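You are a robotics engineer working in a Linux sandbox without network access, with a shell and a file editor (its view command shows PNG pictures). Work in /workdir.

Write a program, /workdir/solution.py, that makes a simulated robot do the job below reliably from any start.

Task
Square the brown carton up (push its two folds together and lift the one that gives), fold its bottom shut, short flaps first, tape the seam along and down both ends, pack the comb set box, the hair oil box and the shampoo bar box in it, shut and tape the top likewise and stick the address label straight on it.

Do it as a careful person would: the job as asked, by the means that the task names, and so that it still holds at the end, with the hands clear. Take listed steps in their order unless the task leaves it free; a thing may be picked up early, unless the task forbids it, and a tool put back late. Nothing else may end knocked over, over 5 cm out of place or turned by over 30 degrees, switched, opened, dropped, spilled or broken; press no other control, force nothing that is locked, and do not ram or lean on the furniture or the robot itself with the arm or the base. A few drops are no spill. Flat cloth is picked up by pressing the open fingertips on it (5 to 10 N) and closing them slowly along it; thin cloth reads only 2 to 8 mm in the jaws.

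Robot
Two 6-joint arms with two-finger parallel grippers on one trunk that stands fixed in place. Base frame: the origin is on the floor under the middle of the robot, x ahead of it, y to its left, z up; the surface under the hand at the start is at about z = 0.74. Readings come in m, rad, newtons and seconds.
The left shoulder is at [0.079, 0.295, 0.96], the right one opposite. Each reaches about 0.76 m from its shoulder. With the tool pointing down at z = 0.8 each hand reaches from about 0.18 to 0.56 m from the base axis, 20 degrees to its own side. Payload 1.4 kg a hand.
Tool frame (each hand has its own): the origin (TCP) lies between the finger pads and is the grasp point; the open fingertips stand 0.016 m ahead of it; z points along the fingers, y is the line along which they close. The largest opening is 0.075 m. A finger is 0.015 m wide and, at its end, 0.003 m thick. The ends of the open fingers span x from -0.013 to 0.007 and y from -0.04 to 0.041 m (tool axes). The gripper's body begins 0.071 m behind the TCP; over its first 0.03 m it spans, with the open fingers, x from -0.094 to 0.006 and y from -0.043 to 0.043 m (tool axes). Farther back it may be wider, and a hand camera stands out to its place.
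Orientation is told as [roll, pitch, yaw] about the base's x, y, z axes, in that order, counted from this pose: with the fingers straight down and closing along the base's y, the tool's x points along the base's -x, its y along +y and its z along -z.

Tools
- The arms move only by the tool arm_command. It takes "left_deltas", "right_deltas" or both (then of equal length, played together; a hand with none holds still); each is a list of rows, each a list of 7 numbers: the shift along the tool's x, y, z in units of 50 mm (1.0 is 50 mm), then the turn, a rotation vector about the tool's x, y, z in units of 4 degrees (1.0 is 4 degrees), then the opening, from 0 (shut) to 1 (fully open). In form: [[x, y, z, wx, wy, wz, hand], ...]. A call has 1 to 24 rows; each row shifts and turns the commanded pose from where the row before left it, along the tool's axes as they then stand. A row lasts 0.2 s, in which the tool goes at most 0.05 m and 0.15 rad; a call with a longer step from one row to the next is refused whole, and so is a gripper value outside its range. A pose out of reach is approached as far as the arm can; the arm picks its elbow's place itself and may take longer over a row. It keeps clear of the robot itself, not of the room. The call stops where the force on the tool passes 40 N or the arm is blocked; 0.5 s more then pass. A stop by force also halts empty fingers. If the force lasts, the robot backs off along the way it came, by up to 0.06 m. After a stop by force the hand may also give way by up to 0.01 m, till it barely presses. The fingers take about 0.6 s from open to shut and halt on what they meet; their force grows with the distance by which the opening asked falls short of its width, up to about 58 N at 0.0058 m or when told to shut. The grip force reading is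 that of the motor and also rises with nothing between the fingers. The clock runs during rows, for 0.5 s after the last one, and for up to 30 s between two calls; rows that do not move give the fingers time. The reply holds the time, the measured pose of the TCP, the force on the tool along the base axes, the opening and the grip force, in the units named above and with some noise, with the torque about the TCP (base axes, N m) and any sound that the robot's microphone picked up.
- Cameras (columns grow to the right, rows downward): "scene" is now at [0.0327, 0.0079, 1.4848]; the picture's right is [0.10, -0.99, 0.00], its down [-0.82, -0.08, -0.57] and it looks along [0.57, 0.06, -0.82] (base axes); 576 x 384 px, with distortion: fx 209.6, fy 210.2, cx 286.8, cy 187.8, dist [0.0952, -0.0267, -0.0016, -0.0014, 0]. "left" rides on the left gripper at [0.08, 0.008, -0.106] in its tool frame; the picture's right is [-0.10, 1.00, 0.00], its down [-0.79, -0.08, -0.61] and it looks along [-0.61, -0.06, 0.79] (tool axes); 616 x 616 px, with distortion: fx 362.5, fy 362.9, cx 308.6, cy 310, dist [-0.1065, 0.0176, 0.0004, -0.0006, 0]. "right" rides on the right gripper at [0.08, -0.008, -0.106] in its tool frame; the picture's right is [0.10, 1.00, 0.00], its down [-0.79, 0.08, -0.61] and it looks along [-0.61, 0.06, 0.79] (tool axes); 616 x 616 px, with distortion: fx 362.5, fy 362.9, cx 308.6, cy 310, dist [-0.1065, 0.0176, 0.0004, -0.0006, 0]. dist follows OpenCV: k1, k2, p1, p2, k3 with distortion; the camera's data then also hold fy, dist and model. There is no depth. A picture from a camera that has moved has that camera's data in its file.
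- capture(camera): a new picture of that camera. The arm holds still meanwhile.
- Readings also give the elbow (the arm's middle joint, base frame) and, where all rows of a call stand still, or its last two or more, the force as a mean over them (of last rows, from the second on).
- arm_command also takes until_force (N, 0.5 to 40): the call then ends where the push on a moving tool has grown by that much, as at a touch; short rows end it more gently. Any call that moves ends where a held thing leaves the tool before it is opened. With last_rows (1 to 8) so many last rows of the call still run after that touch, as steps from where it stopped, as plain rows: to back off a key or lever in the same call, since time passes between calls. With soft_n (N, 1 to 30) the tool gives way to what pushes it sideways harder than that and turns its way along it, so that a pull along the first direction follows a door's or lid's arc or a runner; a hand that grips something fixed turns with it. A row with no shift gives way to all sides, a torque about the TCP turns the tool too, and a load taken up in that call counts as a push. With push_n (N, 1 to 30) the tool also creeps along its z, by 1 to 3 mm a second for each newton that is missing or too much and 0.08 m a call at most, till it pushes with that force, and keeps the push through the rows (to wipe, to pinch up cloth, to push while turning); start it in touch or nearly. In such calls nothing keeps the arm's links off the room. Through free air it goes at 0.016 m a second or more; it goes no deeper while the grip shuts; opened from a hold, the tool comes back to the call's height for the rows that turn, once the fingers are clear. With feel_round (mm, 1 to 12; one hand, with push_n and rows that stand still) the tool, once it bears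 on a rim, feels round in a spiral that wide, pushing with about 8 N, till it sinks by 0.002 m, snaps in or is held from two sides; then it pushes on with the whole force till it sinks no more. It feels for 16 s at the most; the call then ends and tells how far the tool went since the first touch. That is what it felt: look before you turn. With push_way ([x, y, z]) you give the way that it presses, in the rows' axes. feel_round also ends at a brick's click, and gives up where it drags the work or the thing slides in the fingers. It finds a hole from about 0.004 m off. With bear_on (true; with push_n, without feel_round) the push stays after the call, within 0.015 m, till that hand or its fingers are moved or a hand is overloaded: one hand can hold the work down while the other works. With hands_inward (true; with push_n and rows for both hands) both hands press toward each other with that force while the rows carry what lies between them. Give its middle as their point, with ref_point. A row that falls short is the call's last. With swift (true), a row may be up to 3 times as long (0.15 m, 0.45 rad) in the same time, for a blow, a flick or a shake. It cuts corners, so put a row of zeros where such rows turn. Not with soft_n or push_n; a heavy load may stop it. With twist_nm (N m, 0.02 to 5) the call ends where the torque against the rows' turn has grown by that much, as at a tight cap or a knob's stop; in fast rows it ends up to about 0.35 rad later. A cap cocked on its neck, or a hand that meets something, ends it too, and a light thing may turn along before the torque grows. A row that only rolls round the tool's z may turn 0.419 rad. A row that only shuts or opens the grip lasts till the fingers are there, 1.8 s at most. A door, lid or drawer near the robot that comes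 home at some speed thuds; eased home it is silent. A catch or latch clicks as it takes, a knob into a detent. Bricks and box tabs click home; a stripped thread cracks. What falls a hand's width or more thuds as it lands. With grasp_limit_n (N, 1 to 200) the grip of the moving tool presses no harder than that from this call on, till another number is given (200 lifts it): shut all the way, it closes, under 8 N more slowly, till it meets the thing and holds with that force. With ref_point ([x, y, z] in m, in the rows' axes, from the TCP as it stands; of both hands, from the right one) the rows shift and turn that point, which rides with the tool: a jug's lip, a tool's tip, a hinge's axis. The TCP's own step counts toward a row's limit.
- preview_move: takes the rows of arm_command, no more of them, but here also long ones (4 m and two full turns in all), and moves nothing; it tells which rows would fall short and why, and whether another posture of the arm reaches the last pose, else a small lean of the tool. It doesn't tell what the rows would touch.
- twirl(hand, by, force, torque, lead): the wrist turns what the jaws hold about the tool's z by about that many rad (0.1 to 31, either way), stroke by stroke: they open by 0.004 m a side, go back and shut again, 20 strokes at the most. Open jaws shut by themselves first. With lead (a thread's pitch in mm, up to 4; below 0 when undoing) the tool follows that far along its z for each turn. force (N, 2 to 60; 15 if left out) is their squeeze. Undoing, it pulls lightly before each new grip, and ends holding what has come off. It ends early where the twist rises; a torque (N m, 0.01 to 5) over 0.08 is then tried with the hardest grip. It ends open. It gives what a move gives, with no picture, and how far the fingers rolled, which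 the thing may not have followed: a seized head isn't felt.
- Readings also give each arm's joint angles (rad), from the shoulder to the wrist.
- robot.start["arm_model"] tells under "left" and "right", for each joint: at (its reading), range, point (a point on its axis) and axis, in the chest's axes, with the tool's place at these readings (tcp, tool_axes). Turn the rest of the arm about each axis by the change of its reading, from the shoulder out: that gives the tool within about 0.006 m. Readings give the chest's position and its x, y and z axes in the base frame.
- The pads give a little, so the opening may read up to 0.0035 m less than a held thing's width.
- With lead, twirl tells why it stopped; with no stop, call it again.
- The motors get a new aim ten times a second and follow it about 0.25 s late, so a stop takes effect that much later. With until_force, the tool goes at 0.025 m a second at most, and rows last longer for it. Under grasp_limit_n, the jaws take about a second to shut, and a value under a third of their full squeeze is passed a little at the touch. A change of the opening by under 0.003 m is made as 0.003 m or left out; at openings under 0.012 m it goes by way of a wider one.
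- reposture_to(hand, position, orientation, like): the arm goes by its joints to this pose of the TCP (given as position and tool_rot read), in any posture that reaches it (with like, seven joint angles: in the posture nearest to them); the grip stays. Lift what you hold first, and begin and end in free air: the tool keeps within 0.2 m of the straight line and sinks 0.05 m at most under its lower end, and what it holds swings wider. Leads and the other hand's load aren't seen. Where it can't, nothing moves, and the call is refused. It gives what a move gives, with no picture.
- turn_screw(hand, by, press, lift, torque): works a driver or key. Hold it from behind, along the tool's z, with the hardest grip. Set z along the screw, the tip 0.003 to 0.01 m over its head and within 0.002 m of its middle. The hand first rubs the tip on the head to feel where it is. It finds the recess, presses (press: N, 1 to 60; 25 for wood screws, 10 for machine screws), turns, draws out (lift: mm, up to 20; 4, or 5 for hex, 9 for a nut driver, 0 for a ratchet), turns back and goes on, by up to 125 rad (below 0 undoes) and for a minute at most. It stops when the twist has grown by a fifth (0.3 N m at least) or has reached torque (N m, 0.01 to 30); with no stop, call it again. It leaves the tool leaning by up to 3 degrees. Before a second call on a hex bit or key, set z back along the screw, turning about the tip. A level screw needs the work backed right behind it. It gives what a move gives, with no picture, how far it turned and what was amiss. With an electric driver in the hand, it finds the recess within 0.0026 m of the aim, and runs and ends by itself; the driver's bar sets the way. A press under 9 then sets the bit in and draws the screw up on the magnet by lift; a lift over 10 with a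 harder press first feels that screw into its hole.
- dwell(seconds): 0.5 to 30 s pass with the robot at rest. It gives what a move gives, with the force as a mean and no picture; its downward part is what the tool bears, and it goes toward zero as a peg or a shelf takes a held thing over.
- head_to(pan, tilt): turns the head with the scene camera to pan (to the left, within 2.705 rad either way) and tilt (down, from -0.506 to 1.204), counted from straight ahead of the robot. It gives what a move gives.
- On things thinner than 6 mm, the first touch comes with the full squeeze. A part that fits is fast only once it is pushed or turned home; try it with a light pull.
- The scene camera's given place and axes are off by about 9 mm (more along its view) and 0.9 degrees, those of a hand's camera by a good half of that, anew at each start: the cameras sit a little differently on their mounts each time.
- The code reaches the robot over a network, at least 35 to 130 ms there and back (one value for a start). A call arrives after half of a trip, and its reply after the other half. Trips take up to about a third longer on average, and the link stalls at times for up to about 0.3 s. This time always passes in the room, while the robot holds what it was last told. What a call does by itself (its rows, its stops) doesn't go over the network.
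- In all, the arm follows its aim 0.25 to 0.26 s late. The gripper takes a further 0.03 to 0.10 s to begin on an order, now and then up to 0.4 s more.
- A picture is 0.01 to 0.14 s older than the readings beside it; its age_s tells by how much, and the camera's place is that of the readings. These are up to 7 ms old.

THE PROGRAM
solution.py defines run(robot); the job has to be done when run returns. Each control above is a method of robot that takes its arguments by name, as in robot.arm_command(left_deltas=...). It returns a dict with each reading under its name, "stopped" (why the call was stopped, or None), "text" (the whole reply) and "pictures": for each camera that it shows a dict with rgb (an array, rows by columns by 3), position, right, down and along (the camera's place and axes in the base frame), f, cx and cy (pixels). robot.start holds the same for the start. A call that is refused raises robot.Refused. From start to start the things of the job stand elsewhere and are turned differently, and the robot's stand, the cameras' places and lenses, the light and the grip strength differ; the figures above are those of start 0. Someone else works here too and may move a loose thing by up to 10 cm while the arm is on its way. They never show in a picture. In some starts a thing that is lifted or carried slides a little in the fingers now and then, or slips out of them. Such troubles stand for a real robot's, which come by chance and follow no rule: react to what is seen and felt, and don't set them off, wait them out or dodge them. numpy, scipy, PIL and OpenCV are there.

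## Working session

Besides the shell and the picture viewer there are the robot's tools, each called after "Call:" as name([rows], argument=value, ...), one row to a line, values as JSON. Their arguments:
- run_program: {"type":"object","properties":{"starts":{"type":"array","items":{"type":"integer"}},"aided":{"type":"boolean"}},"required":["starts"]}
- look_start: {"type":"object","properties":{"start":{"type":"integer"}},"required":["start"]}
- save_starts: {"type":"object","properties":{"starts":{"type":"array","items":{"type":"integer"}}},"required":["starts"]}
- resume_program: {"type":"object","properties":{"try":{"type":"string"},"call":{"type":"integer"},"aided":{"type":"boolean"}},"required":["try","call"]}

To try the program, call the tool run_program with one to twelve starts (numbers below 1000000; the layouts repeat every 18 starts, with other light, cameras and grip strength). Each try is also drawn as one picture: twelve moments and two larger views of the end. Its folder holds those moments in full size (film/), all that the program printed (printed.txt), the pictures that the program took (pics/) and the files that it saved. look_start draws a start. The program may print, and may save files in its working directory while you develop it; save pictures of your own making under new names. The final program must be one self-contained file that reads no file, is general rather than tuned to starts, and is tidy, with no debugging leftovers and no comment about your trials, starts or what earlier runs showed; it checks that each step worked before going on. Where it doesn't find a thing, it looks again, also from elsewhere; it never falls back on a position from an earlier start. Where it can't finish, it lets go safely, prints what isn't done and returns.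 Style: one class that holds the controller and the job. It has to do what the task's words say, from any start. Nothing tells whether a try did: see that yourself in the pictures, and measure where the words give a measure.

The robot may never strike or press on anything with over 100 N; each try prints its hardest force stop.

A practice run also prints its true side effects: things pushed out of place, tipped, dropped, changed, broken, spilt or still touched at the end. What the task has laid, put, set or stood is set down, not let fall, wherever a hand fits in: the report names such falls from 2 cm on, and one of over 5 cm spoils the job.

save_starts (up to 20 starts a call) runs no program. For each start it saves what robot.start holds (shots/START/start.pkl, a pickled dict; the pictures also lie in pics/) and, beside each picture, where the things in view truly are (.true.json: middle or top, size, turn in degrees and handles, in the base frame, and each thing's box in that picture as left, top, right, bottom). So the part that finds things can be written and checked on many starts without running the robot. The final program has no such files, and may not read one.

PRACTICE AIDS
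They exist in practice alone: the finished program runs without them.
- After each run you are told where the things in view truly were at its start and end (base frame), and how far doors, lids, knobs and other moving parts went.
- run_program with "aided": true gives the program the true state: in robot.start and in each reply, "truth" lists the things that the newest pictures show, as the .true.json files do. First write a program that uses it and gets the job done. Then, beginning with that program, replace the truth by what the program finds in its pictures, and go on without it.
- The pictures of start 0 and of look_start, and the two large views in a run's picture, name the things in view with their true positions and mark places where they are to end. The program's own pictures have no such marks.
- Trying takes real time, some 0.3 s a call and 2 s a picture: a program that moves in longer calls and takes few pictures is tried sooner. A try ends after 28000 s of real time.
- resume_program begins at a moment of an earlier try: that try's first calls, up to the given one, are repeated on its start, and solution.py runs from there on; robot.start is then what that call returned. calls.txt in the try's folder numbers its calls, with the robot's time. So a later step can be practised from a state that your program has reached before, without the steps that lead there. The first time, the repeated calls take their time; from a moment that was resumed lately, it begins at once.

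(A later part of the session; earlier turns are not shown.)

```bash
cd /workdir; for s in 161 179; do echo "== $s"; grep -E " DO |Trouble|FAILED|CRASH|STOP|TAPE|PACKED|REGAIN|MARK|station" runs/101_start$s/log.txt | cut -c1-210 | awk '!/ DO .* 0\.0[0-9] /' | tail -42; done; cat tmp/d4.log | cut -c1-280
```

```text
== 161
=== MARK 0 at call 61 t=53 cpu=46
=== MARK 1 at call 97 t=138 cpu=59
 DO #123 open_up(133,) 0.91 along=-0.0339 tilt=26.1 lean=0.293 pitch=50.3 swing=15.4 pin=-0.0169 carton-feeder=0.7@open_up+45 carton-trunk=0.2@open_up+34
 DO #152 open_up(133,) 6.03 along=-0.029 tilt=25.1 lean=-2.43 pitch=48.9 swing=5.57 pin=-0.021 carton-feeder=3.2@open_up+45 carton-shampoo bar box=2.0@open_up+34 carton-label=0.8@open_up+45
=== MARK 2 at call 198 t=389 cpu=676
=== MARK 3 at call 224 t=428 cpu=678
=== MARK 4 at call 373 t=649 cpu=696
 DO #417 tape_seam(6.5,) 3.75 midway=-0.045 slope=89 left-reach=3.8@tape_seam+37
  TAPE #489 p128 52 56 60 80 85 81 89 84 82 76 79 79 81 80 82 76 78 75
=== MARK 5 at call 495 t=848 cpu=718
 DO #562 aside('shampoo bar box', 180) 0.93 to_x=0.5 to_y=0.423 to_yaw=-1.34 along=-0.0113 lean=15.4 tilt=2.84 right-label=0.6@take_box+18 right-carton=0.3@take_box+14
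Trouble in trying to turn the carton over: something is in the hand's way.
 DO #586 roll 0.63 to_x=0.366 to_y=-0.194 to_yaw=9.25 carton-shampoo bar box=0.4@roll_over+19 carton-table=0.2@roll_over+23
=== MARK 6 at call 632 t=1105 cpu=805
  PACKED #705 comb set box 0.79
=== MARK 7 at call 705 t=1233 cpu=855
 DO #711 slide_standing(0,) 0.35 left=-21 right=26.4 x=0.364 y=-0.175 yaw=40 right-reach=0.3@slide_standing+15
 DO #730 whole(0,) 0.15 along=-0.00108 lean=14.1 tilt=1.41 
  PACKED #773 hair oil box 0.77
=== MARK 8 at call 773 t=1362 cpu=908
 DO #779 whole(180,) 0.44 along=0.0113 lean=17.5 tilt=4.86 right-carton=0.3@take_box+18
Trouble in trying to pack the shampoo bar box: the shampoo bar box has been moved.
  PACKED #799 shampoo bar box 0.0
 DO #805 whole(180,) 0.40 along=0.0126 lean=16.3 tilt=6.03 right-carton=0.2@take_box+18
Trouble in trying to pack the shampoo bar box: the shampoo bar box has been moved.
  PACKED #825 shampoo bar box 0.0
 DO #831 whole(180,) 0.37 along=0.0112 lean=17.6 tilt=5.94 right-carton=0.3@take_box+16
Trouble in trying to pack the shampoo bar box: the shampoo bar box has been moved.
  PACKED #851 shampoo bar box 0.0
 DO #857 whole(180,) 0.37 along=0.00987 lean=17.3 tilt=5.96 right-carton=0.2@take_box+18
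Trouble in trying to pack the shampoo bar box: the shampoo bar box has been moved.
  PACKED #877 shampoo bar box 0.0
 DO #883 whole(180,) 0.41 along=0.0111 lean=16.7 tilt=6.21 right-carton=0.3@take_box+16
Trouble in trying to pack the shampoo bar box: the shampoo bar box has been moved.
  PACKED #904 shampoo bar box 0.0
FAILED could not pack the shampoo bar box
== 179
Trouble in trying to square the carton up: the arms were stopped (stopped in row 3 (right hand): the force on the tool passed its limit at 40 N (the readings are from after the stop)).
 DO #165 open_up(133,) 0.96 along=-0.0331 tilt=25.7 lean=-1.58 pitch=49.6 swing=14.4 pin=-0.0184 carton-feeder=0.6@open_up+45 carton-trunk=0.2@open_up+34
=== MARK 2 at call 196 t=399 cpu=848
=== MARK 3 at call 223 t=438 cpu=850
=== MARK 4 at call 383 t=676 cpu=873
 DO #427 tape_seam(6.5,) 0.86 midway=-0.045 slope=89 left-reach=0.9@tape_seam+55
  TAPE #493 p134 43 48 50 87 83 81 81 82 84 89 83 90 85 85 86 81 83 81
=== MARK 5 at call 499 t=875 cpu=894
   #543 STOP take_box+24 stopped in row 4 (right hand): the held thing left the tool; the commanded pose is now the measured one [] {'left': 0.002, 'right': 0.003}
Trouble in trying to turn the carton over: the arms were stopped (stopped in row 4 (right hand): the held thing left the tool).
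 DO #607 aside('shampoo bar box', 180) 0.82 to_x=0.485 to_y=0.414 to_yaw=1.37 along=-0.015 lean=12.7 tilt=10.1 right-tilt=0.4@take_box+13 right-carton=0.3@take_box+18
 DO #642 roll 0.52 to_x=0.389 to_y=-0.198 to_yaw=4.06 right-reach=0.5@clamp+4
=== MARK 6 at call 688 t=1213 cpu=1015
  PACKED #759 comb set box 0.88
=== MARK 7 at call 759 t=1343 cpu=1063
 DO #765 slide_standing(0,) 0.17 left=-19.1 right=28.4 x=0.356 y=-0.193 yaw=39.2 
 DO #788 whole(180,) 0.22 along=-0.0012 lean=15.3 tilt=0 right-carton=0.2@go+1
Trouble in trying to pack the hair oil box: there is no gap beside the hair oil box.
  PACKED #833 hair oil box 0.77
=== MARK 8 at call 833 t=1482 cpu=1151
  PACKED #879 shampoo bar box 1.78
=== MARK 9 at call 879 t=1538 cpu=1152
 DO #879 slide_standing(0,) 0.12 left=-17.2 right=43.8 x=0.399 y=-0.221 yaw=-5.51 
=== MARK 10 at call 1039 t=1795 cpu=1221
 DO #1086 tape_seam(6.5,) 16.64 midway=-0.045 slope=89 left-reach=15.7@tape_seam+37 arms=1.0@tape_seam+44
Trouble in trying to tape the seam: there is no room for it.
  TAPE #1120 p283 3 2 1 7 5 9 -5 -1 2 2 10 1 -1 1 0 0 0 -2
 DO #1145 tape_seam(7.2,) 16.08 midway=-0.045 slope=89 left-reach=15.2@tape_seam+37 arms=0.9@lead+1
Trouble in trying to tape the seam: there is no room for it.
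   #1150 REGAIN right
  TAPE #1179 p297 -0 2 3 2 -0 2 -10 2 6 5 5 -1 -1 1 1 -1 11 2
 DO #1200 tape_seam(7.9,) 17.59 midway=-0.045 slope=89 left-reach=16.8@tape_seam+37 arms=0.8@tape_seam+44
Trouble in trying to tape the seam: there is no room for it.
  TAPE #1232 p311 -5 2 2 7 -2 2 -6 1 -1 11 9 1 0 -1 -1 0 2 2
 DO #1253 tape_seam(8,) 21.09 midway=-0.045 slope=89 left-reach=20.2@tape_seam+37 arms=0.9@tape_seam+44
Trouble in trying to tape the seam: there is no room for it.
   #1258 REGAIN right
  TAPE #1288 p325 0 3 1 9 -1 1 -7 1 2 -2 4 -1 -1 1 1 -0 3 2
 DO #1310 tape_seam(8,) 18.18 midway=-0.045 slope=89 left-reach=17.3@tape_seam+37 arms=0.8@tape_seam+44
Trouble in trying to tape the seam: there is no room for it.
  TAPE #1341 p339 -3 2 2 3 -0 2 -8 1 -1 -2 3 -1 -0 0 1 1 -0 1
FAILED could not tape the seam
LAYOUT 4 [ 0.444  0.286 56.299] gun [ 0.744  0.015 48.061]
   moved('move_gun', 0, 'then') 2.76 {'to_x': 0.723, 'to_y': -0.23, 'to_yaw': -46.0, 'tilt': 23.0, 'lean': 55.0, 'lift_tilt': -22.0} right-reach=1.2@grip_gun+9 gun-table=1.0@lay+17 right-tilt=0.4@take_gun+3 right-table=0.2@grip_gun+14 5s
   turn_flat [25.]
     station whole 255.12 [0.511 0.161 8.451]  38s
   slide_flat [-0.002 -0.06  14.278 35.     0.511  0.161  8.48 ]
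   open_up(133,) 119.02 {'along': -0.045, 'tilt': 25.0, 'lean': 25.0, 'pitch': 47.0, 'swing': 6.0, 'pin': -0.021} right-reach=119.0@open_up+48 7s
   stand_up [ 0.454  0.12   4.596 54.308]
     station whole 12.79 [ 0.456  0.054 27.441] carton-table=1.0@slide_standing+12 271s
   slide_standing(0,) 1.00 {'left': 3.0, 'right': 45.0, 'x': 0.461, 'y': 0.059, 'yaw': 27.0} carton-table=1.0@slide_standing+12 8s
   slide_standing(0,) [-0.215 52.809  0.469  0.079 43.381]
   slide_standing(0,) [-0.215 52.809  0.48   0.075 19.527]
     station armed 16.93 [ 0.468  0.059 46.693] arms=18.5@lead+1 carton-table=0.9@slide_standing+12 198s
   slide_standing(0,) 0.73 {'left': -1.0, 'right': 59.0, 'x': 0.469, 'y': 0.061, 'yaw': 47.0} carton-table=0.7@slide_standing+12 6s
   take_gun(180, -15) 1.57 {'tilt': 13.0} right-reach=1.5@grip_gun+9 0s
   tape_seam(6.5,) 18.02 {'midway': -0.045, 'slope': 89.0} arms=17.4@lead+1 left-reach=0.7@tape_seam+37 15s
   lay('right',) [  0.697  -0.157 -44.861  14.531]
     station roll 29.90 [ 0.477  0.087 13.392]  98s
   roll 29.47 {'to_x': 0.44, 'to_y': 0.152, 'to_yaw': 13.0} carton-table=27.1@roll_over+23 left-reach=1.8@roll_over+25 right-reach=0.6@roll_over+25 14s
   roll [0.448 0.135 8.337]
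     station whole(0,) 6.39 [ 0.493  0.085 12.775]  16s
     station whole(180,) 4.82 [ 0.49   0.093 12.318]  21s
     station drawn 12.29 [0.495 0.095 5.364]  61s
     station drawn 1.60 [0.494 0.09  4.902]  38s
     station drawn 1.60 [0.494 0.09  4.902]  40s
   drawn 1.63 {'by': 0.035, 'pitch': 131.0, 'along': -0.015, 'lean': 10.0, 'tilt': 13.0} left-tilt=0.8@take_box+13 left-body=0.4@draw_box+11 comb set box-hair oil box=0.4@draw_box+13 11s
     station whole(0,) 3.46 [ 0.499  0.087 10.781]  19s
     station whole(180,) 2.15 [ 0.487  0.101 11.912]  19s
     station whole(180,) 2.15 [ 0.487  0.101 11.912]  15s
   whole(180,) 2.17 {'along': 0.015, 'lean': 12.0, 'tilt': -9.0} left-hair oil box=1.1@take_box+18 left-reach=0.8@take_box+18 left-tilt=0.3@take_box+13 2s
     station whole 3.64 [ 0.493  0.024 16.154] carton-table=0.9@slide_standing+12 174s
   slide_standing(0,) 0.93 {'left': 0.0, 'right': 45.0, 'x': 0.495, 'y': 0.026, 'yaw': 16.0} carton-table=0.9@slide_standing+12 4s
     station shut_near 0.76 [ 0.49   0.047 13.82 ] carton-table=0.5@slide_standing+12 27s
   slide_standing(0,) [-1.017 45.175  0.492  0.049 13.889]
   slide_standing(0,) [ 0.    45.     0.551  0.011 10.748]
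     station armed 14.82 [ 0.437  0.107 50.585] arms=14.3@lead+1 carton-table=0.5@slide_standing+12 112s
   slide_standing(0,) 0.51 {'left': -8.0, 'right': 60.0, 'x': 0.438, 'y': 0.108, 'yaw': 51.0} carton-table=0.5@slide_standing+12 5s
   tape_seam(6.5,) 16.71 {'midway': -0.045, 'slope': 89.0} arms=16.7@lead+1 7s
   lay('right',) [  0.694  -0.146 -44.213  14.897]
   moved('move_gun', 0, None) 1.74 {'to_x': 0.729, 'to_y': -0.0, 'to_yaw': 44.0, 'lean': 55.0, 'lift_tilt': 9.0} right-reach=0.9@lay+20 right-table=0.6@lay+18 gun-cloth 4=0.3@lay+17 3s
   1694s
```

```bash
cd /workdir && sed -n '/MARK 1 /,/MARK 2 /p' runs/101_start161/log.txt | cut -c1-170 | grep -v "settle" | head -70; echo; sed -n '/MARK 1 /,/MARK 2 /p' runs/101_start179/log.txt | cut -c1-170 | head -40
```

```text
=== MARK 1 at call 97 t=138 cpu=59
  SEE #103 p45 carton q [0.96] [ 0.386 -0.262] -31.9 [2. 0. 0. 0. 0.] TRUE W=2  off [-2.  1.] 0.1 tilt 0
 DO #103 slide_flat 0.01 left=-0.09 right=0.0889 tilt=14 lean=25.2 x=0.439 y=-0.307 yaw=-37.9 
       .#104 slide_flat+12 l miss [-1. -3.  1.] F [ 0. -0. -1.] w 75
       .#105 slide_flat+12 r miss [-2.  2. -3.] F [ 0.  0. -0.] w 75
    glance #109 p48 carton q [0.89] [ 0.386 -0.262] -31.9 [2. 0. 0. 0. 0.] TRUE W=2  off [-2.  1.] 0.1 tilt 0
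       .#110 slide_flat+14 l miss [-3. -1. -0.] F [ 1. -1. -2.] w 75 r miss [-2.  1. -3.] F [ 0.  0. -1.] w 75
       .#115 slide_flat+16 l miss [ -2. -20.  15.] F [-0. -3. -2.] w 75 r miss [-2. -5.  6.] F [ 5.  5. -8.] w 75
       .#116 slide_flat+18 l miss [-3. -6.  8.] F [-1. -5. -1.] w 75 r miss [-4. 12.  4.] F [ 4.  3. -6.] w 75
       .#117 slide_flat+19 l miss [-2.  1. -2.] F [-1.  1.  3.] w 75 r miss [2. 0. 1.] F [-1. -0.  3.] w 75
  SEE #123 p51 carton q [0.98] [ 0.435 -0.302] -37.3 [2. 0. 0. 0. 0.] TRUE W=2  off [-2.  1.] 0.7 tilt 0
 DO #123 open_up(133,) 0.91 along=-0.0339 tilt=26.1 lean=0.293 pitch=50.3 swing=15.4 pin=-0.0169 carton-feeder=0.7@open_up+45 carton-trunk=0.2@open_up+34
       .#124 open_up+24 l miss [-2.  1.  3.] F [ 1. -1. -1.] w 0
       .#125 open_up+25 r miss [ 1. -4.  2.] F [ 0.  0. -1.] w 75
    glance #129 p54 carton q [0.84] [ 0.435 -0.302] -37.3 [2. 0. 0. 0. 0.] TRUE W=2  off [-2.  1.] 0.7 tilt 0
       .#130 open_up+27 l miss [-1.  0.  4.] F [ 2. -2. -3.] w 0 r miss [-1.  0. -1.] F [ 0.  0. -1.] w 75
       .#132 press+1 l miss [-2.  1.  3.] F [  3.  -3. -12.] w 0
       .#133 pin_lip+9 l miss [-0.  1. -3.] F [-1.  1.  1.] w 0
       .#138 pin_lip+11 l miss [-2. -0.  2.] F [ 1. -1. -3.] w 0
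       .#139 press+1 l miss [-4.  1.  1.] F [  3.  -4. -11.] w 0
       .#140 open_up+30 r miss [-6. -9.  2.] F [ 3.  3. -5.] w 75
       .#141 open_up+31 r miss [ 0. -2.  0.] F [ 1.  1. -2.] w 75
       .#142 open_up+35 r miss [-2. -3. -6.] F [-0.  0. -2.] w 75
       .#143 open_up+36 l miss [-3.  3. -4.] F [-1.  2.  2.] w 0
       .#144 open_up+43 r miss [-1. -1. -3.] F [ 0.  0. -1.] w 75
       .#146 open_up+48 r miss [-0. -0.  0.] F [-0. -1.  3.] w 75
  SEE #152 p57 carton q [0.14, 0.94] [ 0.457 -0.289] -38.7 [2. 0. 0. 0. 0.] TRUE W=2  off [-2.  1.] 0.3 tilt 0
 DO #152 open_up(133,) 6.03 along=-0.029 tilt=25.1 lean=-2.43 pitch=48.9 swing=5.57 pin=-0.021 carton-feeder=3.2@open_up+45 carton-shampoo bar box=2.0@open_up+34 carton-l
       .#153 open_up+24 l miss [-1. -1.  2.] F [ 0. -0. -0.] w 0
       .#154 open_up+25 r miss [-1. -1.  0.] F [ 0. -0.  0.] w 75
    glance #158 p60 carton q [0.86] [ 0.457 -0.289] -38.7 [2. 0. 0. 0. 0.] TRUE W=2  off [-2.  1.] 0.3 tilt 0
       .#159 open_up+27 l miss [-0.  1.  2.] F [ 1. -1. -2.] w 0 r miss [-1. -0.  1.] F [ 1.  1. -2.] w 75
       .#164 press+1 l miss [-1.  1.  2.] F [ 2. -1. -9.] w 0
       .#165 pin_lip+9 l miss [-0.  2. -3.] F [-1.  1.  1.] w 0
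       .#170 pin_lip+11 l miss [-2. -3.  6.] F [ 2. -1. -3.] w 0
       .#171 press+1 l miss [-3. -2.  8.] F [  3.  -3. -12.] w 0
       .#172 pin_lip+9 l miss [-2.  2. -5.] F [-1.  1.  1.] w 0
       .#177 pin_lip+11 l miss [-1. -1.  5.] F [ 1. -1. -2.] w 0
       .#178 press+1 l miss [-2. -1.  8.] F [  3.  -3. -12.] w 0
       .#179 pin_lip+9 l miss [ 0.  1. -2.] F [-1.  1.  1.] w 0
       .#184 pin_lip+11 l miss [-2. -1.  2.] F [ 2. -1. -3.] w 0
       .#185 press+1 l miss [-4.  0.  1.] F [  3.  -2. -10.] w 0
       .#186 open_up+30 r miss [-6. -9.  1.] F [ 3.  3. -3.] w 75
       .#187 open_up+31 r miss [-1. -7. -1.] F [ 1.  2. -1.] w 75
       .#188 open_up+35 r miss [ 3. -1.  3.] F [-1.  1. -6.] w 75
       .#189 open_up+36 l miss [-1.  2. -2.] F [-1.  1.  2.] w 0
       .#190 open_up+43 r miss [-4. -3.  2.] F [ 1.  1. -4.] w 75
       .#192 open_up+48 r miss [0. 1. 0.] F [ 0. -1.  3.] w 75
  SEE #198 p63 carton q [0.78] [ 0.456 -0.303] -40.8 [93.  0.  0.  0.  0.] TRUE W=93 bt=-1 fb=1 lb=1 off [-1.  2.] 0.2 tilt 0
=== MARK 2 at call 198 t=389 cpu=676

=== MARK 1 at call 97 t=140 cpu=57
  SEE #103 p45 carton q [0.98] [ 0.387 -0.262] -32.1 [2. 0. 0. 0. 0.] TRUE W=2  off [-1.  1.] -0.1 tilt 0
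 DO #103 slide_flat 0.00 left=-0.089 right=0.09 tilt=13.1 lean=26.2 x=0.439 y=-0.306 yaw=-39.1 
       .#104 slide_flat+12 l miss [-2. -2.  1.] F [ 0. -0. -1.] w 75
       .#105 slide_flat+12 r miss [-3.  2. -3.] F [ 0. -0. -1.] w 75
    glance #109 p48 carton q [0.9] [ 0.387 -0.262] -32.1 [2. 0. 0. 0. 0.] TRUE W=2  off [-1.  1.] -0.1 tilt 0
       .#110 slide_flat+14 l miss [-2.  0.  0.] F [ 0. -1. -2.] w 75 r miss [-3.  1. -2.] F [ 1.  0. -1.] w 75
   #115 STOP slide_flat+16 stopped in row 3 (right hand): the force on the tool passed its limit at 40 N (the readings are from after the stop); the commanded pose is now
Trouble in trying to square the carton up: the arms were stopped (stopped in row 3 (right hand): the force on the tool passed its limit at 40 N (the readings are from aft
       .#116 back_off+3 l miss [0. 0. 0.] F [ 0. -0. -0.] w 75 r miss [-0.  0. -0.] F [-0.  0.  0.] w 75
       .#118 back_off+13 l miss [-0.  3. -3.] F [-0.  1.  2.] w 75
       .#119 back_off+13 r miss [-2.  3. -4.] F [-2.  0.  5.] w 75
  SEE #125 p51 carton q [0.98] [ 0.387 -0.262] -32.0 [2. 0. 0. 0. 0.] TRUE W=2  off [-1.  1.] -0.0 tilt 0
 DO #125 slide_flat 0.00 left=-0.089 right=0.09 tilt=12.8 lean=26.3 x=0.439 y=-0.307 yaw=-39.1 
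       .#126 slide_flat+12 l miss [1. 1. 3.] F [ 1. -2. -3.] w 75
       .#127 slide_flat+12 r miss [-2.  2. -2.] F [ 1. -0. -0.] w 75
    glance #131 p54 carton q [0.91] [ 0.387 -0.262] -32.0 [2. 0. 0. 0. 0.] TRUE W=2  off [-1.  1.] -0.0 tilt 0
       .#132 slide_flat+14 l miss [-2.  3.  1.] F [ 1. -2. -4.] w 75 r miss [-3.  2. -2.] F [ 1.  0. -1.] w 75
       .#137 slide_flat+16 l miss [ -1. -22.  15.] F [-0. -3. -2.] w 75 r miss [-3. -3.  6.] F [ 5.  5. -8.] w 75
       .#138 slide_flat+18 l miss [ -5. -11.  10.] F [-1. -5. -2.] w 75 r miss [-2. 14.  3.] F [ 4.  3. -5.] w 75
       .#139 slide_flat+19 l miss [-2.  1. -7.] F [1. 0. 2.] w 75 r miss [1. 0. 0.] F [-1. -0.  2.] w 75
  SEE #145 p57 carton q [0.98] [ 0.422 -0.294] -34.6 [2. 0. 0. 0. 0.] TRUE W=2  off [-1.  1.] 0.4 tilt 0
 DO #145 slide_flat 0.01 left=-0.09 right=0.0523 tilt=13.7 lean=25.8 x=0.438 y=-0.307 yaw=-39.1 
       .#146 slide_flat+12 l miss [-2. -2.  6.] F [ 1. -1. -2.] w 75
       .#147 slide_flat+12 r miss [-2.  1. -1.] F [ 1. -0. -2.] w 75
    glance #151 p60 carton q [0.81] [ 0.422 -0.294] -34.6 [2. 0. 0. 0. 0.] TRUE W=2  off [-1.  1.] 0.4 tilt 0
       .#152 slide_flat+14 l miss [-4. -0.  1.] F [ 0. -1. -2.] w 75 r miss [-2.  0. -2.] F [ 1. -0. -2.] w 75
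       .#157 slide_flat+16 l miss [ -3. -15.  13.] F [-0. -4. -2.] w 75 r miss [-2. -4.  6.] F [ 5.  5. -7.] w 75
       .#158 slide_flat+18 l miss [-3. -5.  9.] F [-1. -6. -2.] w 75 r miss [-2.  8.  3.] F [ 4.  4. -5.] w 75
       .#159 slide_flat+19 l miss [-2.  2. -2.] F [-0.  1.  2.] w 75 r miss [2. 1. 0.] F [-2.  0.  4.] w 75
  SEE #165 p63 carton q [1.0] [ 0.437 -0.303] -38.5 [2. 0. 0. 0. 0.] TRUE W=2  off [-1.  0.] 0.5 tilt 0
 DO #165 open_up(133,) 0.96 along=-0.0331 tilt=25.7 lean=-1.58 pitch=49.6 swing=14.4 pin=-0.0184 carton-feeder=0.6@open_up+45 carton-trunk=0.2@open_up+34
       .#166 open_up+24 l miss [-2. -1.  2.] F [ 1. -0. -0.] w 0
       .#167 open_up+25 r miss [ 3. -1. -1.] F [-0. -1.  2.] w 75
    glance #171 p66 carton q [0.89] [ 0.437 -0.303] -38.5 [2. 0. 0. 0. 0.] TRUE W=2  off [-1.  0.] 0.5 tilt 0
       .#172 open_up+27 l miss [-1. -1.  2.] F [ 2. -1. -2.] w 0 r miss [-0.  2. -2.] F [-0. -0.  0.] w 75
       .#177 press+1 l miss [-1.  0.  4.] F [  3.  -3. -12.] w 0
       .#178 pin_lip+9 l miss [ 1.  2. -3.] F [-1.  1.  1.] w 0
       .#182 pin_lip+11 l miss [-3. -1.  1.] F [ 2. -2. -3.] w 0
       .#183 press+1 l miss [-4.  1.  1.] F [  3.  -3. -11.] w 0
```

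```bash
cd /workdir && cat src/35_look.py src/55_pack.py
```

```text
    # ------------------------------------------------------------------ keeping track of things

    def within_reach(self, hand, frame):
        """A pose near this one that keeps well off the joints' limits."""
        q = np.clip(self.motor_angles(hand, frame), JOINT_LOW + (0.12, 0.12, 0.5, 0.12, 0.12, 0.12), JOINT_HIGH - 0.12)
        return self.true_pose(hand, q)

    def lookout(self, hand, target, wrist):
        """A pose with the wrist at a place, from which a hand's camera sees a point."""
        rotation = tool_axes(target - wrist + 0.07 * Z, -Z - 0.5 * X) @ rot(Y, 18)
        return self.within_reach(hand, pose(wrist + rotation @ (0.044, 0, 0.1663), rotation))

    def withdraw(self, target, post=0):
        """Take the free hands away to where they look at a point."""
        for h in sorted(HANDS, key=lambda h: -self.aim[h][2, 3]):
            if not self.held[h]:
                self.travel(h, self.lookout(h, target, np.array(LOOKOUTS[post]) * (1, SIDE[h], 1)), FULL_OPENING)
            if not self.rehearsing:
                self.regain_command(h)

    def centre(self, name):
        return solids(self.parts(name))[0][:, :3, 3].mean(0)

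    def spreads(self, name):
        """How far each number of a thing's state may be off."""
        if name in self.held.values():
            return np.array([0.006] * 3 + [4.0] * 3)
        if name != "carton":
            return np.pad(ON_TABLE, (0, len(self.things[name]) - 6))
        return np.r_[ON_TABLE, 8 if self.stance == "lying" else 2, 0, [12 * (self.stance in STANDING)] * 3]

    def rough_fit(self, name, views):
        """Shift, turn and bend a thing till it best covers its colour in the views."""
        evidence = [(2.0 * self.patches(v, v["rgb"][::2, ::2], self.colours[name]) - 1) * self.clear_of_robot(v)[::2, ::2] for v in views]
        start, spreads = self.things[name], self.spreads(name)
        free = np.flatnonzero(spreads)
        flap = free >= ANGLES["near"]

        def state(x):
            return start + spreads * (x @ np.eye(len(start))[free])

        def cost(x, _):
            frames, sizes = solids(self.parts(name, state(x)))
            corners = np.array([apply(f, CORNERS * s) for f, s in zip(frames, sizes)])
            covered = 0
            for view, colour in zip(views, evidence):
                mask = np.zeros(colour.shape, np.uint8)
                for pixels in self.project(view, corners):
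                    cv2.fillConvexPoly(mask, cv2.convexHull(np.clip(pixels * 8, -8e4, 8e4).astype(np.int32)), 1, shift=4)
                covered += colour[mask > 0].sum()
            return np.abs(x) @ np.where(flap, 10, 3) - covered

        low, high = (np.where(flap, (limit - start[free]) / spreads[free], span) for limit, span in ((-30, -5), (110, 5)))
        self.things[name] = state(minimise(cost, np.zeros(len(free)), low, high, finest=0.015)[0])

    def near_flap(self, views):
        """The near flap stands before the carton's own brown, so its angle is told by the contrast along its edges."""
        angles, parts, score = np.arange(max(-20, self.angle("near") - 56), 81, 2), self.parts("carton"), 0
        span = parts.pop(1)[1][1]
        others = solids(parts + sum(self.obstacles("carton").values(), []))
        edge = [(0, y * span, FLAP) for y in np.linspace(-0.45, 0.45, 14)] + [(0, y * span, z) for y in (-0.5, 0.5) for z in (0.045, 0.06, 0.075)]
        points, beside = (np.vstack([apply(self.hinge("near", a), edge + step * np.repeat([Y, Z], (14, 6), 0)) for a in angles])
                          for step in (0, 0.004))
        for view in views:
            origin, pixels, radius = view["frame"][:3, 3], self.project(view, points), 2 if view["camera"] == "scene" else 4
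            normals = (self.project(view, beside) - pixels)[:, ::-1] * (1, -1)
            normals /= np.linalg.norm(normals, axis=1, keepdims=True) + 1e-9
            rgb, clear = self.sample(view, pixels[:, None] + np.arange(-radius, radius + 1)[:, None] * normals[:, None])
            ranges, light = np.linalg.norm(points - origin, axis=1), np.log(rgb.sum(2) + 30)
            in_sight = clear.all(1) & (first_hit(origin, (points - origin) / ranges[:, None], *others) > ranges - 0.01)
            contrast = np.minimum(5 * np.abs(light[:, 2:] - light[:, :-2]).max(1), 1)
            score += (in_sight * (contrast - 0.4)).reshape(len(angles), -1).sum(1)
        score = score - 3 * np.minimum(np.abs(angles - self.angle("near")) / 15, 1)
        return angles[score.argmax()] if score.max() > 6 else self.angle("near")

    def locate(self, name, views):
        """Correct a thing's state from views; returns the part of its outline that was found."""
        self.rough_fit(name, views)
        if name == "carton" and self.stance in STANDING:
            self.fit({name: self.spreads(name)}, views, (6, 4))
            self.bend(near=self.near_flap(views))
        agreement, count = self.fit({name: self.spreads(name)}, views, (6, 4, 3))[name]
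        if name == "carton":
            self.bend(far=min(self.angle("far"), 90))
        return agreement * min(1, count / 25)

    def tipped(self, name):
        """The states of a thing that lies on another of its sides."""
        x, y, z, roll, _, yaw, *size = self.things[name]
        if name == "gun":
            return [np.array([x, y, 2 * TABLE + GUN_HEIGHT - z, 180 - abs(roll), 0, yaw])]
        sizes = [s for s in itertools.permutations(size) if s[0] < s[1] and s[2] < 0.1 and s != tuple(size)] if name in BOXES else []
        return [np.r_[x, y, TABLE + s[2] / 2, 0, 0, yaw, s] for s in sizes]

    def observe(self, name):
        """Look at a thing and correct its state. Where it is not as expected, it may be as last seen, elsewhere or tipped."""
        guesses = [(self.stance, self.things[name])]
        stance, state = self.last_seen[name]
        if not np.array_equal(state, self.things[name]):
            guesses.append((stance if name == "carton" else self.stance, state))
        target, views, half = self.centre(name), [], 180 if name == "gun" else 90
        tries = [*itertools.product(((), range(-32, 33, 4), range(36, 2 * half - 35, 4)), guesses),
                 *[(range(-half, half, 4), (self.stance, state)) for state in self.tipped(name)]]
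        for post in range(len(LOOKOUTS)):
            self.withdraw(target, post)
            if name in self.held.values():
                return
            views += self.looks(*CAMERAS)
            found = []
            for turns, (self.stance, self.things[name]) in tries:
                if turns:
                    self.search(name, views, self.things[name][5] + turns)
                found.append((self.locate(name, views) - 0.03 * bool(turns), self.stance, self.things[name]))
                if found[-1][0] > 0.65:
                    break
            agreement, self.stance, self.things[name] = max(found, key=lambda f: f[0])
            if agreement > 0.55 - 0.05 * post:
                self.last_seen[name] = self.stance, self.things[name]
                return
            target = self.centre(name)
            self.stance, self.things[name] = guesses[0]
        raise Failed(f"the {name} is not to be found")

    def glance(self, name):
        """With the hands about to touch a thing, make sure that it still stands where it was seen."""
        if self.rehearsing:
            return
        views, before = self.looks(*CAMERAS), self.things[name]
        in_sight = sum(self.outline(v, name, 4, self.colours[name])[0] for v in views)
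        agreement = self.locate(name, views)
        change = np.abs(self.things[name] - before)
        if in_sight > 25 and (agreement < 0.2 or np.hypot(*change[:2]) > 0.012 or change[5] > 8):
            raise Failed(f"the {name} has been moved")
        if name == "carton" or agreement < 0.45:
            self.things[name] = before

    # ------------------------------------------------------------------ packing

    def box_frame(self, name, heading):
        """A frame on a box's top, with y along it and x about at a heading."""
        x, y, _, _, _, yaw, _, _, height = self.things[name]
        return on_table(x, y, heading + wrapped(yaw - heading, 180)) @ pose(height * Z)

    def hand_for(self, name):
        return "left" if self.things[name][1] > 0 else "right"

    def draw_box(self, name, by, pitch):
        """Hook the fingertips behind a box and draw it out: towards the robot or, with a pitch over 90, away from it."""
        hand, top, width, side = self.hand_for(name), self.box_frame(name, 0), self.size(name)[0], np.sign(90 - pitch)

        def hook(x, z, pull=0.0, press=0.0):
            return touch(top, (side * (width / 2 + x), 0, z), rot(Y, pitch) @ tool_axes(X, Y), (-side * pull, 0, -press))

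        self.touched = (name, "label", "feeder")
        self.travel(hand, hook(-0.025, 0.025)[0], 0.0)
        self.glance(name)
        self.settle(hand)
        self.move(**{hand: [hook(0.008, 0.004), hook(0.013, -0.004), -3 * Z, hook(0.013 - by, -0.004, 2, 3), 0 * Z]}, speed=0.3)
        self.move(**{hand: hook(-by, 0.02)})
        self.stand(name, shifted(self.place(name), -side * (by - 0.005) * top[:3, 0]))

    def take_box(self, name, end, along, lean, tilt):
        """Grip a box lightly across its width and lift it, with the camera towards its left end (0) or its right (180).

        In a tilted hand it turns till it lies flat on the pads, and is held less well.
        """
        hand, width, depth = self.hand_for(name), self.size(name)[0], DEPTH[name] - 0.0002 * abs(tilt)
        heading = yaw_of(self.box_frame(name, end))

        def top(up, tilt=tilt):
            gripping = touch(self.box_frame(name, heading), (0, along, -depth), rot(Y, tilt) @ down(-90, lean))[0]
            return gripping @ pose(-up * rot(Y, lean) @ Z)

        self.touched = (name,)
        self.strain((hand, "tilt"), 14 - abs(tilt), 11)
        self.travel(hand, top(0.055), width + 0.012 + 0.0002 * abs(tilt))
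        self.glance(name)
        self.follow(hand, [top(0.041), top(depth + 0.012)], 0.012, "something is in the hand's way", 0.7)
        self.settle(hand)
        self.follow(hand, [top(depth / 2), top(0)], 0.012, "something is in the hand's way", 0.5)
        self.settle(hand)
        self.move(**{hand: width + 0.006})
        self.grip(hand, 0.0, 9)
        self.check(abs(self.width(hand) - width) < 0.007, f"the {name} is not in the fingers")
        self.hold(hand, name, top(0, 0))
        self.move(**{hand: shifted(top(0), 0.065 * Z)}, speed=0.6)
        return hand

    def stow_box(self, hand):
        """Lower a box to the carton's floor and, unless it is the last, push it to a long wall."""
        name = self.held[hand]
        carton, (width, _, height), side = self.place("carton"), self.size(name), WALL[name]
        x, y, floor = 0.012 * side - 0.002 * (side == 0), -0.032, 0.008

        def box(up, x=x):
            lean = np.interp(up, (0.06, 0.19), (3 + 250 * x, 16))
            turn = rot(Z, 0 if self.grasp[hand][0, 1] > 0 else 180)
            return self.bringing(hand, carton @ pose((x, y, floor + up), rot(Y, -lean)) @ pose(height / 2 * Z, turn))

        def tips(x, z):
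            return touch(carton, (x, y, floor + z), rot(Y, -5 - 250 * x) @ down(-90, 16))

        def go(*path, speed=0.7):
            self.move(**{hand: list(path)}, speed=speed)

        self.touched = ("carton", name)
        self.travel(hand, box(0.21))
        self.settle(hand)
        go(box(0.16), box(0.11), box(0.06), box(0.04))
        go(box(0.002), speed=0.3)
        self.check(self.width(hand) > width - 0.007, f"the {name} has left the fingers")
        self.grip(hand, width + 0.007 + 0.005 * abs(side))
        self.hold(hand, None)
        self.put(name, carton @ pose((side * (0.082 - width / 2), y, floor + height / 2)))
        go(box(0.055), speed=0.6)
        if side:
            behind = x - side * (width / 2 + 0.014)
            self.grip(hand, 0.0, 9)
            self.check(self.width(hand) < 0.004, f"the {name} hangs between the fingers")
            self.follow(hand, [tips(behind, height + 0.012), tips(behind, 0.012)], 0.014, f"there is no gap beside the {name}", 0.6)
            go(tips(side * (0.079 - width), 0.012), speed=0.4)
            go(tips(side * 0.015, 0.015), tips(0, 0.07))
        go(box(0.06, 0), box(0.13, 0), box(0.2, 0), speed=1.0)

    def packed_share(self, name):
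        """How much of a box shows inside the carton, seen from above. Shade is left out: it looks orange there."""
        def above(hand, along, lean):
            self.travel(hand, carton @ pose((0, along, 0.225), down(-90, lean)), FULL_OPENING)

        carton, (width, length, height) = self.place("carton"), BOXES[name]
        _, look, values = self.choose([functools.partial(above, h) for h in HANDS], along=(0.03, -0.02, 0.05), lean=(16, 0, 30))
        look(**values)
        view, = self.looks(*look.args)
        self.withdraw(carton[:3, 3])
        rgb, clear = self.sample(view, self.project(view, apply(carton, self.grid((-0.08, 0.08), (-0.115, 0.115), 0.008 + height))))
        lit = rgb.max(2) > 0.65 * np.percentile(rgb.max(2), 72)
        return np.sum(clear & lit & (self.share(view, rgb, self.colours[name]) > 0.55)) * CELL ** 2 / (width * length)

    # ------------------------------------------------------------------ labelling

    def take_label(self, pitch, swing):
        """Pinch the label's free end and peel it off the feeder."""
        def pinch(x, z=0.0):
            return touch(self.place("label"), (x, 0, z), rot(Z, swing) @ rot(Y, pitch) @ tool_axes(X, Y))[0]

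        self.touched = ("label", "feeder")
        self.travel("left", pinch(-0.075, 0.008), 0.03)
        self.glance("label")
        self.settle("left")
        self.move(left=pinch(-0.043), speed=0.3)
        self.settle("left")
        self.move(left=0.012)
        self.grip("left", 0.0)
        self.hold("left", "label")
        self.move(left=[pinch(-0.043, 0.008), pinch(-0.04, 0.025), pinch(-0.04, 0.06), pinch(-0.06, 0.1)], speed=0.4)

    def dab(self, place, x, y, rotation):
        """Press on the label with closed fingertips; wiping would drag the carton along."""
        def tips(z, force=0.0):
            return touch(self.rim(), (*apply(inverse(self.rim()) @ place, (x, y, 0))[:2], 0.002 + z), rotation, -force * Z)

        return [tips(0.012), tips(0), tips(0, 5), tips(0, 5), tips(0), tips(0.012)]

    def lay_label(self, heading, lean):
        """Lay the label along the seam, half over the tape, and let go while the other hand presses it on."""
        place = self.rim() @ pose((0.035, 0, 0.002), rot(Z, -90))

        def end(x, z, tip):
            return self.bringing("left", place @ pose((x, 0, z), rot(Y, tip)) @ pose(0.043 * X))

        def dab(x):
            return self.dab(place, x, 0, down(heading, lean))

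        self.touched = ("carton", "label")
        self.travel("left", end(-0.035, 0.075, 0))
        self.settle("left")
        self.move(left=[end(-0.03, 0.05, 0), end(-0.036, 0.03, 2), end(-0.041, 0.014, 5), end(-0.043, 0.009, 7)], speed=0.3)
        leaving = [end(-0.05, 0.009, 7), end(-0.07, 0.009, 7), end(-0.1, 0.025, 7)]
        self.hold("left", None)
        self.put("label", place)
        self.travel("right", shifted(dab(0.045)[0][0], 0.02 * Z), 0.0)
        self.move(right=dab(0.045) + dab(0.02) + dab(0.01)[:3], speed=0.5)
        self.move(left=[0.012] + leaving, speed=0.2)
        self.move(right=dab(0.01)[4:], speed=0.5)

    def press_label(self, heading, lean):
        """Dab all over the label, going on from the end that is stuck."""
        place = self.place("label") @ pose(rotation=rot(Z, 0 if self.place("label")[:3, 0] @ self.rim()[:3, 1] < 0 else 180))
        dabs = [sum((self.dab(place, x, y, down(heading, lean)) for y in (0.02, -0.02)), []) for x in np.linspace(0.047, -0.047, 6)]
        self.touched = ("carton", "label")
        self.travel("right", shifted(dabs[0][0][0], 0.02 * Z), 0.0)
        for path in dabs:
            self.move(right=path, speed=0.5)
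        self.move(right=shifted(self.aim["right"], 0.03 * Z))
```

```bash
cd /workdir && sed -n '/MARK 5 /,/MARK 6 /p' runs/101_start161/log.txt | cut -c1-190 | sed -n '18,40p'; sed -n '/MARK 8 /,$p' runs/101_start161/log.txt | cut -c1-190 | head -22;  sed -n '/MARK 10 /,$p' runs/101_start179/log.txt | cut -c1-190 | head -28
```

```text
       .#533 take_box+18 r miss [1. 1. 1.] F [ 0.  0. -2.] w 55
       .#534 take_box+18 r miss [-1.  0. -1.] F [-0.  0. -1.] w 55
       .#539 take_box+20 r miss [-3. -1. -5.] F [-0. -0.  1.] w 48
       .#541 take_box+24 r miss [ -5.  -2. -16.] F [-0. -1.  4.] w 42
       .#543 lay+12 r miss [-4.  2. -7.] F [0. 0. 4.] w 42
       .#544 lay+13 r miss [-3.  3. -4.] F [-0.  0. -1.] w 42
       .#547 lay+15 r miss [-4.  3. -3.] F [-0. -0. -1.] w 41
       .#548 lay+18 r miss [-5.  3. -1.] F [-0. -0. -2.] w 41
       .#550 lay+20 r miss [ 0.  2. -1.] F [-0. -0.  3.] w 54
  SEE #556 p146 hair oil box q [0.81] [ 0.425 -0.431] 1.1  off [-1.  1.] 1.1 tilt 0
  SEE #562 p149 shampoo bar box q [0.99] [ 0.564 -0.134] -56.0  off [-2.  2.] -2.0 tilt 0
 DO #562 aside('shampoo bar box', 180) 0.93 to_x=0.5 to_y=0.423 to_yaw=-1.34 along=-0.0113 lean=15.4 tilt=2.84 right-label=0.6@take_box+18 right-carton=0.3@take_box+14
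       .#564 take_box+14 r miss [0. 3. 5.] F [-1. -0. -1.] w 67
    glance #568 p152 shampoo bar box q [0.98] [ 0.565 -0.133] -54.1  off [-1.  3.] -0.1 tilt 0
       .#569 take_box+16 r miss [-3.  3.  1.] F [-0. -0. -2.] w 67
       .#570 take_box+16 r miss [-2.  3.  2.] F [ 0. -0. -2.] w 67
       .#575 take_box+18 r miss [-7. -4.  5.] F [ 1.  1. -4.] w 67
       .#576 take_box+18 r miss [-7. -4. 11.] F [ 2.  1. -6.] w 67
Trouble in trying to turn the carton over: something is in the hand's way.
       .#577 back_off+3 l miss [-0.  1.  0.] F [ 0. -0. -1.] w 74 r miss [-10.  -2.  -9.] F [-1. -0.  3.] w 67
       .#579 back_off+13 l miss [16.  3.  1.] F [-1.  2.  4.] w 74
       .#580 back_off+13 r miss [-1. -0. -5.] F [-1. -0.  3.] w 67
  SEE #586 p155 carton q [0.73] [ 0.329 -0.188] 29.2 [ 87.  90. 102.  90.  95.] TRUE W=88 bb=90 fb=90 ft=1 lb=99 lt=1 rb=95 off [ 3. -2.] -1.8 tilt 90
=== MARK 8 at call 773 t=1362 cpu=908
  SEE #779 p202 shampoo bar box q [0.99] [ 0.572 -0.132] -56.7  off [-1.  3.] -1.7 tilt 0
 DO #779 whole(180,) 0.44 along=0.0113 lean=17.5 tilt=4.86 right-carton=0.3@take_box+18
       .#780 take_box+14 r miss [-1.  3.  5.] F [ 1.  0. -2.] w 66
    glance #784 p205 shampoo bar box q [0.01] [ 0.621 -0.09 ] -57.4  off [48. 45.] -2.4 tilt 0
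Trouble in trying to pack the shampoo bar box: the shampoo bar box has been moved.
       .#785 back_off+3 l miss [-1.  2.  0.] F [ 1. -1. -2.] w 75 r miss [1. 1. 2.] F [-0. -0.  1.] w 66
       .#787 back_off+13 l miss [10.  3.  0.] F [-1.  1.  3.] w 75
       .#788 back_off+13 r miss [-4.  2. -4.] F [-1. -1.  3.] w 66
  SEE #794 p208 carton q [0.76] [ 0.36  -0.172] 38.3 [92.  0.  2.  0.  1.] TRUE W=88 bb=90 bt=1 fb=90 lb=90 lt=1 rb=90 rt=2 off [-2. -2.] -0.7 tilt 90
       .#795 above+1 l miss [ 0. -3. -2.] F [-0.  1.  0.] w 75
  PACKED #799 shampoo bar box 0.0
  SEE #805 p212 shampoo bar box q [0.99] [ 0.572 -0.133] -54.8  off [-1.  2.] 0.2 tilt 0
 DO #805 whole(180,) 0.40 along=0.0126 lean=16.3 tilt=6.03 right-carton=0.2@take_box+18
       .#806 take_box+14 r miss [0. 1. 4.] F [ 0. -0. -2.] w 68
    glance #810 p215 shampoo bar box q [0.02] [ 0.626 -0.089] -55.1  off [53. 46.] -0.1 tilt 0
Trouble in trying to pack the shampoo bar box: the shampoo bar box has been moved.
       .#811 back_off+3 l miss [-1.  1.  0.] F [ 0. -1. -1.] w 75 r miss [2. 2. 2.] F [-0. -0.  1.] w 68
       .#813 back_off+13 l miss [ 0.  1. -2.] F [-1.  1.  3.] w 75
       .#814 back_off+13 r miss [-3.  0. -5.] F [-1. -0.  3.] w 68
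  SEE #820 p218 carton q [0.75] [ 0.359 -0.172] 38.2 [92.  2.  3. -1.  1.] TRUE W=88 bb=90 bt=1 fb=90 lb=90 lt=1 rb=90 rt=2 off [-3. -2.] -0.8 tilt 90
       .#821 above+1 l miss [-2. -0.  2.] F [-0.  1. -1.] w 75
=== MARK 10 at call 1039 t=1795 cpu=1221
 DO #1039 slide_standing(0,) 0.02 left=-14.7 right=45.4 x=0.388 y=-0.167 yaw=35.7 
       .#1040 clamp+4 l miss [ 3. -3.  1.] F [ 0. -1. -0.] w 0
       .#1041 clamp+4 r miss [-1.  2. -3.] F [ 0. -0.  1.] w 0
    glance #1045 p266 carton q [0.69] [ 0.398 -0.219] -9.0 [93. 48. 93. 46. 92.] TRUE W=88 bb=90 bt=53 fb=90 ft=45 lb=90 lt=97 rb=90 rt=89 off [-2. -2.] -0.0 tilt 90
       .#1046 clamp+6 l miss [ 0. -2.  1.] F [-0. -0. -1.] w 0 r miss [-1.  1. -3.] F [ 0. -0. -0.] w 0
       .#1051 clamp+8 l miss [0. 1. 3.] F [-1. -0. -1.] w 0 r miss [-1. -2. -2.] F [ 2.  1. -1.] w 0
       .#1052 clamp+9 l miss [-1. -0.  3.] F [-2. -5. -1.] w 0 r miss [-1. -1. -2.] F [ 2.  6. -0.] w 0
       .#1053 slide_standing+13 l miss [-0.  3. -5.] F [ 0. -1. -1.] w 0 r miss [-0. -4. -6.] F [ 1.  1. -0.] w 0
       .#1054 slide_standing+15 l miss [-4.  3. -4.] F [-1.  3.  3.] w 0 r miss [-1. -2. -2.] F [ 0. -1.  1.] w 0
  SEE #1061 p269 carton q [0.9] [ 0.393 -0.162] 33.3 [93. 50. 94. 46. 89.] TRUE W=88 bb=90 bt=53 fb=90 ft=45 lb=90 lt=97 rb=90 rt=89 off [ 0. -1.] 0.3 tilt 90
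  SEE #1067 p272 gun q [0.88] [ 0.334 -0.744] 6.7  (no truth)
 DO #1067 take_gun(180, -15) 0.00 tilt=0 
       .#1069 grip_gun+9 r miss [ 3. -4.  4.] F [-0. -0.  1.] w 55
    glance #1073 p275 gun q [0.75] [ 0.333 -0.743] 10.5  off [-7. -1.] 0.5 tilt 2
       .#1074 grip_gun+12 r miss [ 1. -0.  4.] F [-0. -0.  1.] w 55
       .#1079 grip_gun+14 r miss [-0. -1.  4.] F [ 1. -1. -1.] w 55
       .#1084 grip_gun+16 r miss [ 0. -1.  4.] F [ 1. -0. -3.] w 30
       .#1086 take_gun+6 r miss [ 1. -3. -5.] F [-0. -0.  0.] w 22
 DO #1086 tape_seam(6.5,) 16.64 midway=-0.045 slope=89 left-reach=15.7@tape_seam+37 arms=1.0@tape_seam+44
Trouble in trying to tape the seam: there is no room for it.
       .#1087 back_off+3 l miss [ 1.  1. -1.] F [-0.  0.  1.] w 75 r miss [ 1. -2.  1.] F [ 0. -0. -0.] w 22
       .#1089 back_off+13 r miss [ 2. -4. -9.] F [-1.  0.  1.] w 22
 DO #1090 lay('right',) 0.00 x=0.333 y=-0.743 yaw=10.5 tilt=0 
       .#1091 lay+12 r miss [ 1. -1. -2.] F [-1. -0.  1.] w 22
       .#1092 lay+13 r miss [ 1. -3.  4.] F [-0.  0.  0.] w 22
       .#1097 lay+15 r miss [ 1. -2.  3.] F [-0. -0.  0.] w 22
       .#1098 lay+18 r miss [ 2. -1.  4.] F [ 0. -0. -1.] w 22
```

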